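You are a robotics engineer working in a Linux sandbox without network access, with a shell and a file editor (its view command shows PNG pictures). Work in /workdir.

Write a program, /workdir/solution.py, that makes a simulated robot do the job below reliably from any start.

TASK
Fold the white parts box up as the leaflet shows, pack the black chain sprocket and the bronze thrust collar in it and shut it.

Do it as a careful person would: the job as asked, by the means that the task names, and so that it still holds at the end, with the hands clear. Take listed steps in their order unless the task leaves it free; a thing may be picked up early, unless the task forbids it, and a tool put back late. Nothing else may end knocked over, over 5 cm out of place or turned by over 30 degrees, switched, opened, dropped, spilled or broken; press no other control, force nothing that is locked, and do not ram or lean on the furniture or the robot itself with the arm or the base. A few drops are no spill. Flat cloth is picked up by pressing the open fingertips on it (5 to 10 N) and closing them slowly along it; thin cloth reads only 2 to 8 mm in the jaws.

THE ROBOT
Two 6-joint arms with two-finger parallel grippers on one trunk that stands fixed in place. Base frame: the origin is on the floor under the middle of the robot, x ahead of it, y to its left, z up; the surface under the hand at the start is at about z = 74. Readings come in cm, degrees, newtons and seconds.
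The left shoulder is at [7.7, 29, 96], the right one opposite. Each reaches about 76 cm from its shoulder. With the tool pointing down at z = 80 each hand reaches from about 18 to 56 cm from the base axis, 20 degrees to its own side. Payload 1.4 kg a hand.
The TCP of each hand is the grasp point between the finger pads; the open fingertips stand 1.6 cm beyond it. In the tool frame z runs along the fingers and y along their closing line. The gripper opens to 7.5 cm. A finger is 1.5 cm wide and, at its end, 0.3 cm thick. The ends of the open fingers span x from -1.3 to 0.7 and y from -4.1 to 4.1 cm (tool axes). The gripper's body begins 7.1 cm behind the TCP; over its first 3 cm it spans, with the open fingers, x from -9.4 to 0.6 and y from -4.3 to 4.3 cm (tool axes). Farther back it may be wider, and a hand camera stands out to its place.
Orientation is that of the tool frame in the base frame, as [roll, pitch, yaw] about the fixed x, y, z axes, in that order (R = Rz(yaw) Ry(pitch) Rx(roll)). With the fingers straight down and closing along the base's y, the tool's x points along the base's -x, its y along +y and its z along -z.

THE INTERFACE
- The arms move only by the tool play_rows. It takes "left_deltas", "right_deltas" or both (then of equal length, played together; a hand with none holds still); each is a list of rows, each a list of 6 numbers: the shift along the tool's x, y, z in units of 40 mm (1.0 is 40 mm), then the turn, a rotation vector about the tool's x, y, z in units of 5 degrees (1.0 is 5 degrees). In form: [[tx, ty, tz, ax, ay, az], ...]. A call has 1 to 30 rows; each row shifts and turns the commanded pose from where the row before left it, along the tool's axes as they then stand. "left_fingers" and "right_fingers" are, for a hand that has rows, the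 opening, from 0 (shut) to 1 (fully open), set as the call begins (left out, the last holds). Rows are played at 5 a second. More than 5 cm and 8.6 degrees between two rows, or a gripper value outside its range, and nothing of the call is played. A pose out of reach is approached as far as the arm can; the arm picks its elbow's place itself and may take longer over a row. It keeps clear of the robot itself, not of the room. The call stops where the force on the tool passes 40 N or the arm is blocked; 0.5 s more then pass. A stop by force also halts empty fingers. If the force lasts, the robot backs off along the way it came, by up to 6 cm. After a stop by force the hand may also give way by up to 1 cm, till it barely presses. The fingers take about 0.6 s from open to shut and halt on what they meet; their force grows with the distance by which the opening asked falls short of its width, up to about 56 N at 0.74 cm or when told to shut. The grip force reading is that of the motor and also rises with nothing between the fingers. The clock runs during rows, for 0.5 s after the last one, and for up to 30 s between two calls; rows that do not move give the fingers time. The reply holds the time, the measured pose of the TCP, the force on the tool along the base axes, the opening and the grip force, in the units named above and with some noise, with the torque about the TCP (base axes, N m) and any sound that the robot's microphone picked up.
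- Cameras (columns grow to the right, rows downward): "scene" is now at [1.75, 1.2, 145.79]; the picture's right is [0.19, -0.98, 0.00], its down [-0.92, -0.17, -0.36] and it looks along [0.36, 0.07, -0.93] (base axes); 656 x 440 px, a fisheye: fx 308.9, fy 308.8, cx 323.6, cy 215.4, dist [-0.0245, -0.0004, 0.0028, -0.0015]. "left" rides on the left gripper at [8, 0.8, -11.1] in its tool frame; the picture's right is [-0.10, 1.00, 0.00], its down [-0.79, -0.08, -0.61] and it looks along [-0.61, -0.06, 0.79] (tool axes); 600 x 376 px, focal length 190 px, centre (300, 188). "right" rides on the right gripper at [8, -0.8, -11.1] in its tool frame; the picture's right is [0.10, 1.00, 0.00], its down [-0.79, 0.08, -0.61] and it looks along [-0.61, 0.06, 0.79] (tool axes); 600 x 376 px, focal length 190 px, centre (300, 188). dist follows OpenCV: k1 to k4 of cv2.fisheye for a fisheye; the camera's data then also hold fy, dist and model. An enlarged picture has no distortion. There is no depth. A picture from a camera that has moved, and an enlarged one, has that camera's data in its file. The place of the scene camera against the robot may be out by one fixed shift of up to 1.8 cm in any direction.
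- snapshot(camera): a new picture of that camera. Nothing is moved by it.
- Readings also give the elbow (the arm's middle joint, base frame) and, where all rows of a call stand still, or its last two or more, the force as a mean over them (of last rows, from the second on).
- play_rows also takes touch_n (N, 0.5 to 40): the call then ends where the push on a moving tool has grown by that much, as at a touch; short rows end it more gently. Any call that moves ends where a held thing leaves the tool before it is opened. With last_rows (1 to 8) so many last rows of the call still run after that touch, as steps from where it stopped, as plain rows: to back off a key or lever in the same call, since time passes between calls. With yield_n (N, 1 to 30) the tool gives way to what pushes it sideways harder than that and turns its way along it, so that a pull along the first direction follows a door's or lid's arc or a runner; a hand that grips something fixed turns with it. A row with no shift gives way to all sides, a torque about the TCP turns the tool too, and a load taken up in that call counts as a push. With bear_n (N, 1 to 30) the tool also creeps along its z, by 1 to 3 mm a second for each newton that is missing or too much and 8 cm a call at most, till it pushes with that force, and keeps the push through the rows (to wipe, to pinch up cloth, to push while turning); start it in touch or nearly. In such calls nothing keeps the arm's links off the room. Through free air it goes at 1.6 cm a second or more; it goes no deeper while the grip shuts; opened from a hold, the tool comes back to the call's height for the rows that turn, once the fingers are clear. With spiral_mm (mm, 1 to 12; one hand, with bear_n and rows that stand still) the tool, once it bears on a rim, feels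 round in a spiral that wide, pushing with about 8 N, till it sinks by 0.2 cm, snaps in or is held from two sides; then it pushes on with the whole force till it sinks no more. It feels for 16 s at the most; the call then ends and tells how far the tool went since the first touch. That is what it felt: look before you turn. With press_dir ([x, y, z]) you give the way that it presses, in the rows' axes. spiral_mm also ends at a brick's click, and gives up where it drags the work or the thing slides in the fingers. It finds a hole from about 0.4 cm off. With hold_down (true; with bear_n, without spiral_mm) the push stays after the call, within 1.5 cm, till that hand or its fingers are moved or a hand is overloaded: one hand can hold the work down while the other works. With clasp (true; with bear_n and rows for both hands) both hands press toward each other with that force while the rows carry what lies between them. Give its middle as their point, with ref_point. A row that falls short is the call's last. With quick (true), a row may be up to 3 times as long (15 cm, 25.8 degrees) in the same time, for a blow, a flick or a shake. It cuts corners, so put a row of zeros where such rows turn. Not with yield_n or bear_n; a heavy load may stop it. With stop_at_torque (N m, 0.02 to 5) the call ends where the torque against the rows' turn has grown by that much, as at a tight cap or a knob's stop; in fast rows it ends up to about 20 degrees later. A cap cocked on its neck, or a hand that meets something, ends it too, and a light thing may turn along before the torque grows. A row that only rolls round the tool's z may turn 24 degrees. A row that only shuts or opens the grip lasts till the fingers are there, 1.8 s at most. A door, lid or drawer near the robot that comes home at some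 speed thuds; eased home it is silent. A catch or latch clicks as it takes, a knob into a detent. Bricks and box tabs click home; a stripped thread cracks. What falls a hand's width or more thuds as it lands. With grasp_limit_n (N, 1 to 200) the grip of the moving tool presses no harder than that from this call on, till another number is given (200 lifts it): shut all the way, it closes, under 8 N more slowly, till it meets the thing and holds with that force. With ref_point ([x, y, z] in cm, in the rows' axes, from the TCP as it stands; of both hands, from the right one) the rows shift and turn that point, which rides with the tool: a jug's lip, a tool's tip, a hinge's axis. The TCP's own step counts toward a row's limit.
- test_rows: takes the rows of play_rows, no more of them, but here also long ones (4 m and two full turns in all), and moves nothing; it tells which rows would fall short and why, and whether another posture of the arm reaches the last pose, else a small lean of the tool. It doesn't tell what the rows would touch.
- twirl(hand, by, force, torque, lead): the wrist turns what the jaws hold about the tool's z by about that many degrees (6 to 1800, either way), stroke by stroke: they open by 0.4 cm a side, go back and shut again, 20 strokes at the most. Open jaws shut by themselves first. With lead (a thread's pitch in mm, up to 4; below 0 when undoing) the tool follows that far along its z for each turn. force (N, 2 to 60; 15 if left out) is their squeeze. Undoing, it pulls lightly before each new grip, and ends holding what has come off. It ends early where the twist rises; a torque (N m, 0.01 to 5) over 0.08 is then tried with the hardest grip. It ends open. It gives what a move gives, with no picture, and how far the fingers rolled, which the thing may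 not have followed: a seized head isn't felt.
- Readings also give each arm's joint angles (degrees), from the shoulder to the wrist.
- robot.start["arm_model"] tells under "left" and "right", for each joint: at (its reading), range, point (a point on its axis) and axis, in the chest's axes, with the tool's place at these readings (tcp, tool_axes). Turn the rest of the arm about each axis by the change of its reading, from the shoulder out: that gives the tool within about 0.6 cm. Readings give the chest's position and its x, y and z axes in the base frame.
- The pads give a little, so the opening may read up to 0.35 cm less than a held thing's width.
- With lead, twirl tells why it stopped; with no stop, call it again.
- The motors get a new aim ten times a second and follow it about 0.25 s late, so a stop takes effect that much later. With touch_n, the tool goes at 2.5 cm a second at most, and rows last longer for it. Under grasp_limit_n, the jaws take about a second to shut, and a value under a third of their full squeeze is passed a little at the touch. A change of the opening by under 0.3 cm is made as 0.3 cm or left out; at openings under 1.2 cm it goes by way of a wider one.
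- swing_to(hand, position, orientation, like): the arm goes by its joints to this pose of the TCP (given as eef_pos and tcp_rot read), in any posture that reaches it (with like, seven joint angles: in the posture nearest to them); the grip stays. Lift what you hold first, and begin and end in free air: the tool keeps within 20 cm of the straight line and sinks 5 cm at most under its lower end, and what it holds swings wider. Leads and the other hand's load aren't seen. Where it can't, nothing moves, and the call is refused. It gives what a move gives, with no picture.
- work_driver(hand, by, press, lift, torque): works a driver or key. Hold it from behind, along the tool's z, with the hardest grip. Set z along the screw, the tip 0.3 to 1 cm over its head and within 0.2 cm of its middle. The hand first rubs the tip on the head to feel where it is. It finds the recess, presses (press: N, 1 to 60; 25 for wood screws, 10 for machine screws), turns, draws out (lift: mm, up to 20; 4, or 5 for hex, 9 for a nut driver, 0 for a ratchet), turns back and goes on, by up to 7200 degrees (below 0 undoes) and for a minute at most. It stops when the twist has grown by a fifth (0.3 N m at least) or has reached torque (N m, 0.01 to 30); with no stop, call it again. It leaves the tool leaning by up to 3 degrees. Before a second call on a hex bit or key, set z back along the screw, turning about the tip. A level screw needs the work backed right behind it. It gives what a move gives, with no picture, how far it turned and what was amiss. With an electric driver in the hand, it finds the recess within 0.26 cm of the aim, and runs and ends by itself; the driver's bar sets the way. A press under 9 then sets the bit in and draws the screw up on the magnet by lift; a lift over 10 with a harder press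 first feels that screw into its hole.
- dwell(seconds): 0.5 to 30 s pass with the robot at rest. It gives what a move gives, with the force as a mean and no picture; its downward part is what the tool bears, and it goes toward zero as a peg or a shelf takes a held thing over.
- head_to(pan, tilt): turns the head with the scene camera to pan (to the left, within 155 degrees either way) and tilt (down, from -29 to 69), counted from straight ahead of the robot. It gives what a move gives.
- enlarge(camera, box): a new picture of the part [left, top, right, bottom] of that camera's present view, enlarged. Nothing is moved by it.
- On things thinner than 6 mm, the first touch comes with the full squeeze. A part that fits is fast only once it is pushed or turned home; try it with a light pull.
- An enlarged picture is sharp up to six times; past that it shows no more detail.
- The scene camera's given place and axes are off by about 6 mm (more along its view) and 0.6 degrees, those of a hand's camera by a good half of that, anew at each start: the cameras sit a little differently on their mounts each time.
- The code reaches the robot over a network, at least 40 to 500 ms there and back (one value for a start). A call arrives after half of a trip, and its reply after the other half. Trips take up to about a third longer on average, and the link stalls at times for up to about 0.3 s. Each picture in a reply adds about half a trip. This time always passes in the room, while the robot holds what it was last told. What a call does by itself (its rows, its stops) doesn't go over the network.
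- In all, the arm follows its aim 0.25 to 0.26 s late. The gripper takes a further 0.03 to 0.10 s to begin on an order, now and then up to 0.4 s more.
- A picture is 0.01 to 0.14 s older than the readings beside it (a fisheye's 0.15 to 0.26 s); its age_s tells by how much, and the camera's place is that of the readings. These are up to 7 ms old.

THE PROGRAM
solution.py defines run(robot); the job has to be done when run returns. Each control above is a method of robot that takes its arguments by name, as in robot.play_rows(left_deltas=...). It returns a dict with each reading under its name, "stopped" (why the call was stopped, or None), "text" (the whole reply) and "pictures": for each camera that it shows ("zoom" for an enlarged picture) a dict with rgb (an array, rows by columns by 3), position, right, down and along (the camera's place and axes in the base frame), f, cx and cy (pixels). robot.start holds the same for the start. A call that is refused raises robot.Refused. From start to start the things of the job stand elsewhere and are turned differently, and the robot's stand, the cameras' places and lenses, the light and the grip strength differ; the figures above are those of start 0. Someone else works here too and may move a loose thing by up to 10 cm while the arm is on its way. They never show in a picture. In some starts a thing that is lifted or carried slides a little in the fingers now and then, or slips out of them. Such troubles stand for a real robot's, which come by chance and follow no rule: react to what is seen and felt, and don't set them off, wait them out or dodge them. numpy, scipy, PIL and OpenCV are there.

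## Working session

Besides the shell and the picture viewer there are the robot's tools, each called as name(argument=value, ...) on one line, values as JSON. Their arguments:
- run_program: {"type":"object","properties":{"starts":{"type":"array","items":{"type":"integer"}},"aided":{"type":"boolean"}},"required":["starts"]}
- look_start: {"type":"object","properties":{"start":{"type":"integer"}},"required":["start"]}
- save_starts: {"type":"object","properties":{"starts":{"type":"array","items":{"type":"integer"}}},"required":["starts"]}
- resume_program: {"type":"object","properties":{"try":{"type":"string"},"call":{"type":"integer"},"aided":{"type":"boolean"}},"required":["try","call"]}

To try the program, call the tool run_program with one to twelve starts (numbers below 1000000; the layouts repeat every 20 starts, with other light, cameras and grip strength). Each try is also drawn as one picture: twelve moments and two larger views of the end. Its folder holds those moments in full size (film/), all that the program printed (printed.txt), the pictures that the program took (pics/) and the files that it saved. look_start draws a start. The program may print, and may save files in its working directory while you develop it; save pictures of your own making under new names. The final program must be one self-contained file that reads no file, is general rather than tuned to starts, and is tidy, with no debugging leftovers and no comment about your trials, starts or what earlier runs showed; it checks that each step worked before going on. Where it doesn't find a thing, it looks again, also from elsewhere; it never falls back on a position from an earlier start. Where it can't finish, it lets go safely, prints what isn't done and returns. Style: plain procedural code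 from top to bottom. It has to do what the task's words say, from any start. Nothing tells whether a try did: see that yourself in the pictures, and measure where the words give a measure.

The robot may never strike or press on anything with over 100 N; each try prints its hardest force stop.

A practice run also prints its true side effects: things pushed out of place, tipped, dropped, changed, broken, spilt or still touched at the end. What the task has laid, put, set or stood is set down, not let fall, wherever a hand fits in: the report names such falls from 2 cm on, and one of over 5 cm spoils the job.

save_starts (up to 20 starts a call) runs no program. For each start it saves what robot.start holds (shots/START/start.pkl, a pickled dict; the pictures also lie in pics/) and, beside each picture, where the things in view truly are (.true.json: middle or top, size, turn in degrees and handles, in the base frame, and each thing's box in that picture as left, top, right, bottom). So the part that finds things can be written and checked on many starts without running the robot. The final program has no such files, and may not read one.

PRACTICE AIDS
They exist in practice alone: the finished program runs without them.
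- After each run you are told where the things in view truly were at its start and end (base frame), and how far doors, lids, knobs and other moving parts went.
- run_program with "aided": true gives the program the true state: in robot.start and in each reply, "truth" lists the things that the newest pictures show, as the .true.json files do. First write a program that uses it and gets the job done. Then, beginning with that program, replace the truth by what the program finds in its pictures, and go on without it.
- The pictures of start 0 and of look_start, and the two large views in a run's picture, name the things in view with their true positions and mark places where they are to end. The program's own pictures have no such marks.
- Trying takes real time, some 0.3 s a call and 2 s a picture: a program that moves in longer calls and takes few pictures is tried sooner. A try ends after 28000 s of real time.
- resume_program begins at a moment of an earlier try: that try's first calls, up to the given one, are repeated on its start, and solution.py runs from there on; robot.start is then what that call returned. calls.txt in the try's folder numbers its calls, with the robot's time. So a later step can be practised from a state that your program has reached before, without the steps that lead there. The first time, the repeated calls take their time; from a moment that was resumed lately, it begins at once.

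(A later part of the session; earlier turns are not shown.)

View /workdir/tmp/a.png

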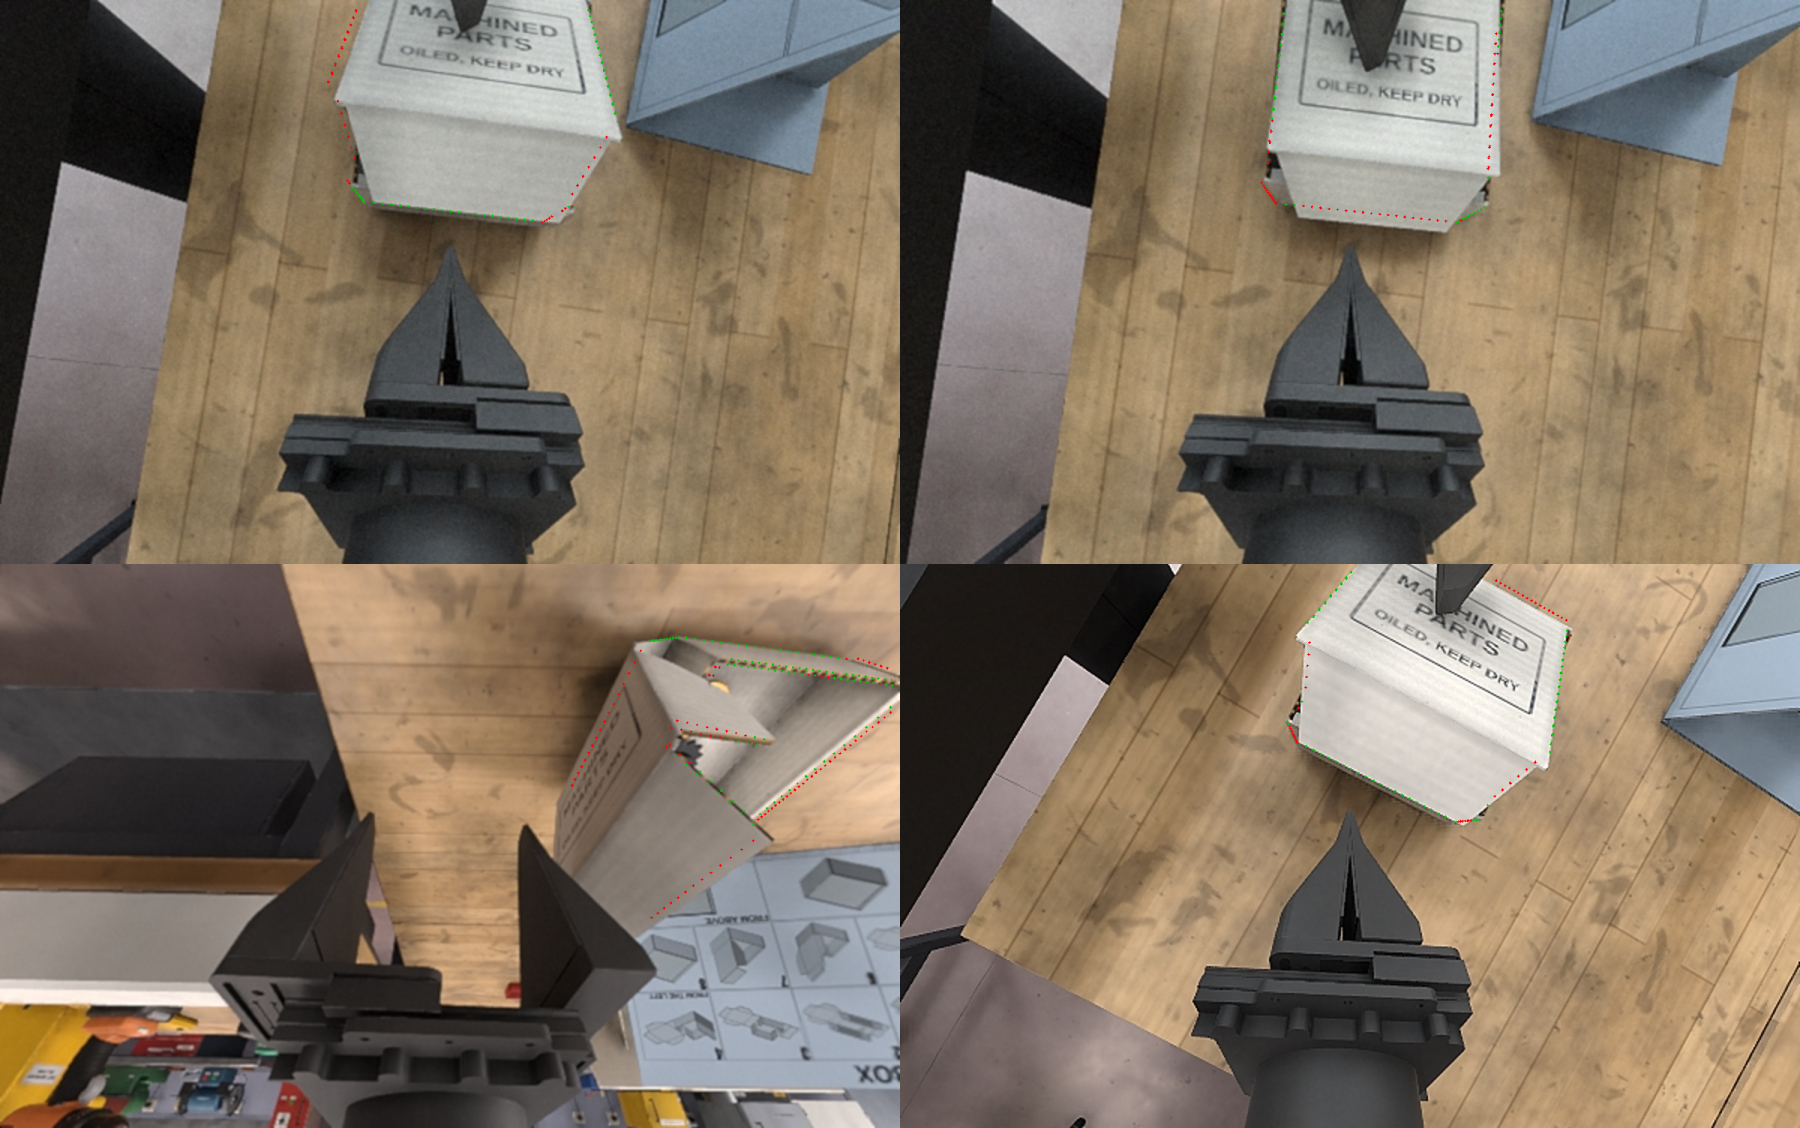

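```bash
cd /workdir && wc -l src/*.py && cat src/a_arm.py src/b_box.py src/c_motion.py
```

```text
  135 src/a_arm.py
  100 src/b_box.py
  175 src/c_motion.py
  286 src/d_vision.py
  139 src/e_plan.py
  137 src/f_look.py
  164 src/g_fold.py
  200 src/h_two.py
  134 src/k_pack.py
  199 src/l_lid.py
   17 src/m_steps.py
   34 src/n_main.py
   19 src/z_run.py
 1739 total
"""Folds the white parts box, packs the sprocket and the collar in it and shuts it.

Lengths are in cm. The box frame has its origin on the table under the middle of the
box's floor, u across the box, v towards the lid and w up.
"""
from contextlib import suppress
from functools import partial
from itertools import product
from types import SimpleNamespace

import cv2
import numpy as np
from scipy.ndimage import map_coordinates
from scipy.spatial.transform import Rotation

TABLE = 74.0
HANDS = ("left", "right")
S = SimpleNamespace()  # the robot, its arms and the estimate of the scene


class Failed(Exception):
    """A step that can't be finished."""


# ---------------------------------------------------------------- arm geometry

JOINTS = [0, 1, 3, 4, 5, 6]  # the real joints among the seven that are read
OPEN = 7.5


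def spin(axis, angle):
    """Rotation about x, y or z (0, 1, 2) by an angle or an array of angles."""
    R = np.zeros(np.shape(angle) + (3, 3))
    i, j = (axis + 1) % 3, (axis + 2) % 3
    R[..., axis, axis] = 1
    R[..., i, i] = R[..., j, j] = np.cos(angle)
    R[..., j, i] = np.sin(angle)
    R[..., i, j] = -np.sin(angle)
    return R


def matrix(vector):
    return Rotation.from_rotvec(vector).as_matrix()


def rotvec(R):
    return Rotation.from_matrix(R).as_rotvec()


def norm(vectors):
    return np.linalg.norm(vectors, axis=-1)


def make_arm(start, hand):
    """Link lengths and joint ranges from the robot's own arm model."""
    model = start["arm_model"][hand]
    point, axis = np.array(model["point"])[JOINTS], np.array(model["axis"])[JOINTS]
    at = np.radians(model["at"])[JOINTS]
    wrist = point[5] + (point[4] - point[5]) @ axis[5] * axis[5]
    fore = point[3] - point[2]
    return SimpleNamespace(
        hand=hand,
        loaded=False,
        sign=axis[0, 2],
        base=np.r_[point[0, :2], point[1, 2]] + np.round(start["chest position"], 1),
        links=np.array([norm((point[1] - point[0])[:2]), norm(point[2] - point[1]),
                        norm(fore), norm(wrist - point[3])]),
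        bend=at[1] + at[2] - np.arctan2(norm(fore[:2]), fore[2]),
        wrist=np.array(model["tool_axes"]) @ (wrist - model["tcp"]),
        limits=np.radians(model["range"])[JOINTS])


def forward(arm, q):
    """The joints' points and axes, the TCP and the tool's axes for joint angles q (..., 6)."""
    q1, q2, q3, q4, q5, q6 = np.moveaxis(q, -1, 0)
    plane = spin(2, arm.sign * q1)
    points = [arm.base + 0 * plane[..., 0]]
    for length, pitch in zip(arm.links, (np.pi / 2, q2, q2 + q3 - arm.bend, q2 + q3 + q4)):
        points.append(points[-1] + length * (plane @ spin(1, pitch))[..., 2])
    pitched = plane @ spin(1, q2 + q3 + q4)
    R = pitched @ spin(0, arm.sign * (q5 - np.pi / 2)) @ spin(2, arm.sign * q6)
    axes = [arm.sign * plane[..., 2], plane[..., 1], plane[..., 1], plane[..., 1],
            arm.sign * pitched[..., 0], arm.sign * R[..., 2]]
    return np.stack(points + points[-1:], -2), np.stack(axes, -2), points[-1] - R @ arm.wrist, R


def inverse(arm, p, R):
    """Joint angles for TCP poses, without regard to the joints' ranges."""
    shoulder, upper, fore, drop = arm.links
    W = p + R @ arm.wrist - arm.base
    azimuth = np.arctan2(W[..., 1], W[..., 0])
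    M = spin(2, -azimuth) @ R
    pitch = np.arctan2(M[..., 0, 2], M[..., 2, 2]) % (2 * np.pi)
    r = norm(W[..., :2]) - shoulder - drop * np.sin(pitch)
    z = W[..., 2] - drop * np.cos(pitch)
    elbow = np.arccos(np.clip((r * r + z * z - upper ** 2 - fore ** 2) / (2 * upper * fore), -1, 1))
    q2 = np.arctan2(r, z) - np.arctan2(fore * np.sin(elbow), upper + fore * np.cos(elbow))
    q3 = elbow + arm.bend
    return np.stack([arm.sign * azimuth, q2, q3, pitch - q2 - q3,
                     np.pi / 2 - arm.sign * np.arcsin(M[..., 1, 2]),
                     arm.sign * np.arctan2(M[..., 1, 0], M[..., 1, 1])], -1)


def slack(arm, q):
    """How far (degrees) the joints are from their stops and the elbow from being stretched."""
    room = np.minimum(q - arm.limits[:, 0], arm.limits[:, 1] - q).min(-1)
    return np.degrees(np.minimum(room, q[..., 2] - arm.bend - 0.25))


def sag(arm, q):
    """By how much the links hang off the motors' angles under their weight."""
    points, axes, p, R = forward(arm, q)
    tool = p + R @ [-4.4, 0, -10]
    loads = np.stack([tool, points[..., 3, :], tool, tool, tool, tool], -2)
    torque = (np.cross(loads - points, [0, 0, -0.01]) * axes).sum(-1)
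    return np.radians([0, 3, 0, 8.5, 6, 0]) * torque


def balls(arm, q, opening):
    """Spheres (x, y, z, radius) that fill out the gripper, the wrist and the arm."""
    finger = [(0.05, 0.12, 1.2, 0.45), (0.1, 0.3, -1, 0.6), (-2, 0.3, -1, 0.6), (-0.2, 0.6, -3.5, 0.9),
              (-2.2, 0.6, -3.5, 0.9), (-4.2, 0.6, -3.5, 0.9), (-0.5, 1.2, -6, 1.2), (-3.2, 1.2, -6, 1.2),
              (-5.8, 1.2, -6, 1.2), (-8.4, 1.2, -6.4, 1.2)]
    tool = [(x, side * (opening / 2 + y), z, r) for x, y, z, r in finger for side in (1, -1)]
    tool += [(x, y, -8.6, 1.5) for x in (-8.2, -5.7, -3.2, -0.7) for y in (-3.4, 0, 3.4)]
    tool += [(-4.4, 0, z, 3.2) for z in (-11, -14, -17)]
    tool = np.array(tool + [(8.7, 0, -12, 1.8), (1.5, 0, -12.3, 0.6), (4.5, 0, -12.3, 0.6)])
    points, axes, p, R = forward(arm, q)
    shoulder, elbow, knuckle, wrist = np.moveaxis(points[..., 1:5, :], -2, 0)
    centres = [wrist - 2.4 * arm.sign * axes[..., 4, :], (wrist + knuckle) / 2]
    centres += [elbow + (knuckle - elbow) * t for t in np.linspace(0, 1, 7)]
    centres += [shoulder + (elbow - shoulder) * t for t in (0.3, 0.5, 0.7, 0.85)]
    centres = np.concatenate([p[..., None, :] + tool[:, :3] @ np.swapaxes(R, -1, -2),
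                              np.stack(centres, -2)], -2)
    return centres, np.r_[tool[:, 3], 3.0, 3.0, [3.5] * 11]


# ---------------------------------------------------------------- the blank

HALF_CARD = 0.15


def mirrored(half):
    return half + [(-u, v) for u, v in reversed(half)]


def make_panels():
    """Each panel: its parent, a point on its crease, the way it lies from there, its outline."""
    panels = {
        "floor": (None, (0, 0), (0, 1), mirrored([(7.65, -7.65), (7.65, 7.65)])),
        "front": ("floor", (0, -7.65), (0, -1), mirrored([(7.82, -13.19), (7.82, -7.65)])),
        "top": ("front", (0, -13.19), (0, -1), mirrored([(7.45, -13.84), (7.45, -13.19)])),
        "inner": ("top", (0, -13.84), (0, -1), mirrored([(7.1, -19.2), (7.42, -13.84)])),
        "back": ("floor", (0, 7.65), (0, 1), mirrored([(7.66, 7.65), (7.66, 13.14)])),
        "lid": ("back", (0, 13.14), (0, 1), mirrored([(7.25, 13.14), (7.25, 27.49)])),
        "flap": ("lid", (0, 27.49), (0, 1), mirrored([(6.76, 27.49), (5.56, 32.2)]))}
    side = [(7.65, -7.35), (13.17, -7.35), (13.17, 7.35), (7.65, 7.35)]
    ear = [(8.0, 7.35), (12.98, 7.35), (12.98, 11.33), (11.98, 13.35), (8.0, 13.35)]
    wing = [(7.22, 13.84), (8.14, 14.04), (9.23, 14.77), (10.57, 16.43), (11.9, 19.0), (11.9, 25.05),
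            (7.22, 26.89)]
    for s in (-1, 1):
        panels["side", s] = ("floor", (s * 7.65, 0), (s, 0), np.array(side)[::s] * (s, 1))
        panels["wing", s] = ("lid", (s * 7.22, 0), (s, 0), np.array(wing)[::s] * (s, 1))
        for t in (-1, 1):
            panels["ear", s, t] = (("side", s), (0, t * 7.35), (0, t), np.array(ear)[::s * t] * (s, t))
    return panels


PANELS = make_panels()
NAMES = list(PANELS)


def lineage(name):
    return [] if name is None else [name] + lineage(PANELS[name][0])


MOVES = np.array([[crease in lineage(name) for crease in NAMES] for name in NAMES])


def list_edges(step=0.5):
    """Points along the floor's slots, both rims of all cut edges and the creases; their normals and panels."""
    points, normals = [], []
    for s in (-1, 1):
        points += [(s * u, -7 - 0.24 * t, HALF_CARD) for u in np.arange(2.8, 5.7, step) for t in (-1, 1)]
        normals += [(0, t, 0) for _ in np.arange(2.8, 5.7, step) for t in (-1, 1)]
        points += [(s * 4.2 - 1.8 * t, -7, HALF_CARD) for t in (-1, 1)] * 4
        normals += [(t, 0, 0) for t in (-1, 1)] * 4
    owners = [0] * len(points)
    for k, (name, (_, _, _, outline)) in enumerate(PANELS.items()):
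        creases = [PANELS[other][1:3] for other in NAMES[1:] if name in (other, PANELS[other][0])]
        for a, b in zip(np.array(outline), np.roll(outline, -1, axis=0)):
            length = norm(b - a)
            folded = any(max(abs((a - at) @ out), abs((b - at) @ out)) < 0.1 for at, out in creases)
            count = int(length / step / (1 + 0.5 * folded)) * (length > 1)
            for t in (np.arange(count) + 0.8) / (count + 0.6):
                u, v = a + (b - a) * t
                tab = name == "inner" and v < -19.19 and 2.2 < abs(u) < 6.1
                if not tab or 2.8 < abs(u) < 5.5:
                    for w in (0,) if folded else (HALF_CARD, -HALF_CARD):
                        points.append((u, v - 0.3 * tab, w))
                        normals.append(((b - a)[1] / length, (a - b)[0] / length, 0))
                        owners.append(k)
    return np.array(points), np.array(normals), np.array(owners)


EDGE, EDGE_OUT, EDGE_PANEL = list_edges()
EDGE_FOLDED = EDGE[:, 2] == 0

# The estimate: the box's x, y and yaw, its creases' angles, each arm's joint offsets and camera
# mount, the scene camera's mount, and the play of the joints in the newest picture.
POSE = slice(0, 3)
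CREASES = slice(3, 17)
MOUNT = {"left": slice(17, 29), "right": slice(29, 41), "scene": slice(41, 47)}
PLAY = slice(47, 53)
SLOT = {name: 2 + k for k, name in enumerate(NAMES)}


def angle(name):
    return np.degrees(S.x[SLOT[name]])


def panel_frames(x):
    """For each panel, the rotation and shift from the flat blank to the room, and its crease."""
    turns, shifts = [spin(2, x[2])], [np.array([x[0], x[1], TABLE + HALF_CARD])]
    axes, pivots = [np.array([0, 0, 1.0])], [shifts[0]]
    for name in NAMES[1:]:
        parent, at, out, _ = PANELS[name]
        R, t = turns[NAMES.index(parent)], shifts[NAMES.index(parent)]
        at, axis = np.array([*at, 0]), np.array([out[1], -out[0], 0.0])
        fold = spin(int(out[0] != 0), x[SLOT[name]] * axis.sum())
        turns.append(R @ fold)
        shifts.append(t + R @ (at - fold @ at))
        axes.append(R @ axis)
        pivots.append(t + R @ at)
    return np.array(turns), np.array(shifts), np.array(axes), np.array(pivots)


# ---------------------------------------------------------------- moving the arms

LAG_UP = np.radians([0.42, 1.12, 0.85, 1.25, 1.1, 0.9])  # how far friction makes the joints trail
LAG_DOWN = np.radians([0.45, 1.45, 1.05, 1.3, 1.1, 1.0])
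BACKLASH = np.array([0.42, 0.08, 0.04, 0.03, 0.13, 0.07])  # the links trail by this share of it again
STIFFNESS = np.array([70, 80, 80, 10, 10, 10]) * 100.0  # N cm per radian
DOWN = np.diag([-1.0, 1, -1])
TIP = np.array([0.05, 0, 1.6])  # between the fingertips, in the tool frame


def other(arm):
    return S.arms[HANDS[arm.hand == "left"]]


def read(reply):
    """Takes in the readings of a reply."""
    for hand, arm in S.arms.items():
        R = Rotation.from_euler("xyz", reply[hand + "_tcp_rot"], degrees=True).as_matrix()
        arm.q = inverse(arm, np.array(reply[hand + "_eef_pos"]), R)
        arm.opening, arm.felt = reply[hand + "_opening"], np.array(reply[hand + "_force"])
        if reply["stopped"]:
            arm.sent, arm.adrift = arm.q, True
    return reply


def to_room(points, R):
    """Poses in the box frame as poses in the room."""
    turn = spin(2, S.x[2])
    return np.array(points, float) @ turn.T + [S.x[0], S.x[1], TABLE], turn @ R


def to_box(point, R):
    turn = spin(2, S.x[2])
    return (point - [S.x[0], S.x[1], TABLE]) @ turn, turn.T @ R


def aims_for(arm, points, R, at=TIP):
    """The joint readings at which the tool's point `at` truly is at these poses in the room."""
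    q = inverse(arm, points - R @ at, R)
    return q - S.x[MOUNT[arm.hand]][:6] - sag(arm, q)


def pose_at(arm, aim, at=TIP):
    _, _, p, R = forward(arm, link_angles(arm, aim, 0, S.x))
    return p + R @ at, R


def where(arm, at=TIP):
    """Where a point of the tool is now, in the box frame."""
    _, _, p, R = forward(arm, link_angles(arm, arm.q, arm.sent - arm.q, S.x))
    return (p + R @ at - [S.x[0], S.x[1], TABLE]) @ spin(2, S.x[2])


def straight(start, poses, speed, turn_speed):
    """A pose for each row along straight lines from start through these poses."""
    points, turns = [], []
    for (p0, R0), (p1, R1) in zip([start] + poses, poses):
        turn = rotvec(R0.T @ R1)
        count = int(max(norm(p1 - p0) / speed, np.degrees(norm(turn)) / turn_speed) * 5) + 1
        shares = np.arange(1, count + 1)[:, None] / count
        points.append(p0 + (p1 - p0) * shares)
        turns.append(R0 @ matrix(turn * shares))
    return np.concatenate(points), np.concatenate(turns)


def play(arm, aims, opening=None, force=None, at=TIP, **options):
    """Runs the joints through these aims, leading them by their lag and by the force to be given."""
    if slack(arm, np.array(aims)).min() < -2:
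        raise Failed(f"a pose is out of the {arm.hand} arm's reach")
    start_force = arm.force
    arm.force = start_force if force is None else spin(2, S.x[2]) @ force
    rows, (_, _, p0, R0) = [], forward(arm, arm.sent)
    for k, aim in enumerate(aims):
        points, axes, p, R = forward(arm, aim)
        push = start_force + (arm.force - start_force) * (k + 1) / len(aims)
        give = np.cross(axes, p + R @ at - points) @ push / STIFFNESS
        arm.lag = np.clip(arm.lag + 12 * (aim - arm.aim), -LAG_DOWN, LAG_UP)
        arm.aim, arm.sent = aim, np.clip(aim + arm.lag * (1 + BACKLASH) + give, *arm.limits.T)
        for p1, R1 in zip(*straight((p0, R0), [forward(arm, arm.sent)[2:]], 24, 42)):
            rows.append(np.r_[(p1 - p0) @ R0 / 4, np.degrees(rotvec(R0.T @ R1)) / 5].tolist())
            p0, R0 = p1, R1
    if opening is not None:
        options = {arm.hand + "_fingers": float(np.clip(opening / OPEN, 0, 1)), "grasp_limit_n": 200, **options}
    for k in range(0, len(rows), 30):
        reply = read(S.robot.play_rows(**{arm.hand + "_deltas": rows[k:k + 30]}, **options))
        S.heard += reply["text"]
        if "left the tool" in str(reply["stopped"]) and not arm.loaded:  # card that bends away between the fingers
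            if norm(other(arm).force):
                play(other(arm), [other(arm).aim] * 2)
            return play(arm, aims[np.argmin(norm(np.array(aims) - arm.q)):], at=at, **options)
        if reply["stopped"] or "out of reach" in reply["text"]:
            arm.sent = arm.q
            arrived = norm(pose_at(arm, arm.q)[0] - pose_at(arm, arm.aim)[0]) < 1.6
            if arrived and "blocked" in str(reply["stopped"]) and norm(start_force) + norm(arm.force) > 3:
                return  # a pressing hand counts as blocked
            arm.aim, arm.force = arm.q, np.zeros(3)
            raise Failed(f"the {arm.hand} hand stopped short: {reply['stopped'] or 'out of reach'}")


def move(arm, poses, at=TIP, speed=8, turn_speed=30, rows=0, **options):
    """Takes the tool's point `at` through poses of the box frame, in at least so many rows."""
    way = straight(pose_at(arm, arm.aim, at), [to_room(*pose) for pose in poses], speed, turn_speed)
    aims = list(aims_for(arm, *way, at))
    play(arm, aims + aims[-1:] * max(1, int(rows) - len(aims)), at=at, **options)


def swing(arm, aim):
    """Goes there by the robot's own means, which also sets the commanded pose anew."""
    _, _, p, R = forward(arm, aim)
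    try:
        read(S.robot.swing_to(hand=arm.hand, position=p.tolist(), like=np.insert(np.degrees(aim), 2, 0).tolist(),
                              orientation=Rotation.from_matrix(R).as_euler("xyz", degrees=True).tolist()))
    except S.robot.Refused as refusal:
        raise Failed(f"the {arm.hand} arm finds no way: {refusal}") from refusal
    arm.sent, arm.aim, arm.force, arm.adrift = aim, arm.q, np.zeros(3), False
    arm.lag = np.clip(aim - arm.q, -LAG_DOWN, LAG_UP)


def glide(arm, aim, **options):
    """Goes there through free air, all joints turning evenly; the arm draws back where something is in its way."""
    distance = norm(forward(arm, aim)[2] - forward(arm, arm.aim)[2])
    shares = np.linspace(0, 1, int(max(distance / 4, np.degrees(abs(aim - arm.aim).max()) / 7)) + 2)[1:, None]
    bows = np.arange(4)[:, None, None] * np.sin(np.pi * shares) * np.radians([0, -9, 6, 1, 0, 0])
    paths = arm.aim + (aim - arm.aim) * shares + bows
    centres, radii = balls(arm, paths, OPEN)
    ease = np.minimum((room_gap(centres) - radii).min(2), slack(arm, paths))
    path = paths[np.argmax(np.minimum(ease, 2).sum(1) - 0.3 * np.arange(4))]
    play(arm, list(path) + [aim], force=np.zeros(3), **options)


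def pointing(heading, lean=0, towards=0):
    """The tool pointing down, its camera towards heading, its top leaning that way (degrees)."""
    axis = spin(2, np.radians(towards))[:, 1]
    return matrix(axis * np.radians(lean)) @ spin(2, np.radians(heading + 180)) @ DOWN


def rise(arm, height):
    """Lifts the fingertips straight up to that height over the table, if they are lower."""
    point, R = pose_at(arm, arm.aim)
    if point[2] < TABLE + height - 0.5:
        aims = aims_for(arm, *straight((point, R), [(np.r_[point[:2], TABLE + height], R)], 12, 30))
        play(arm, list(np.clip(aims, *(arm.limits + [0.03, -0.03]).T)), force=np.zeros(3))


def parked(arm, wrist):
    """The joints with the hand out of the way at its own side, the last one at this angle."""
    return np.r_[inverse(arm, np.array([27, -38 * arm.sign, 99.0]), DOWN)[:5], wrist]


def park(arm):
    if norm(parked(arm, arm.aim[5]) - arm.aim) > 0.1:
        rise(arm, S.safe_height)
        glide(arm, parked(arm, arm.aim[5]))


def travel(arm, point, R, opening, alone=True):
    """Takes a hand over the box's walls to a pose above them."""
    goal = aims_for(arm, *to_room(point, R))
    if alone:
        park(other(arm))
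    elif abs(goal[5] - arm.aim[5]) > 0.5:
        glide(arm, parked(arm, goal[5]))
    if norm(pose_at(arm, goal)[0] - pose_at(arm, arm.aim)[0]) > 7 or norm(goal - arm.aim) > 0.5:
        rise(arm, S.safe_height)
    glide(arm, goal, opening=opening)
    if arm.adrift:
        swing(arm, goal)


def touch_down(arm, pose, force, **options):
    """Comes down gently on this pose and presses with that force."""
    move(arm, [(pose[0] + [0, 0, 1], pose[1])], **options)
    move(arm, [pose], speed=1.5, force=[0, 0, -force], rows=6)
```

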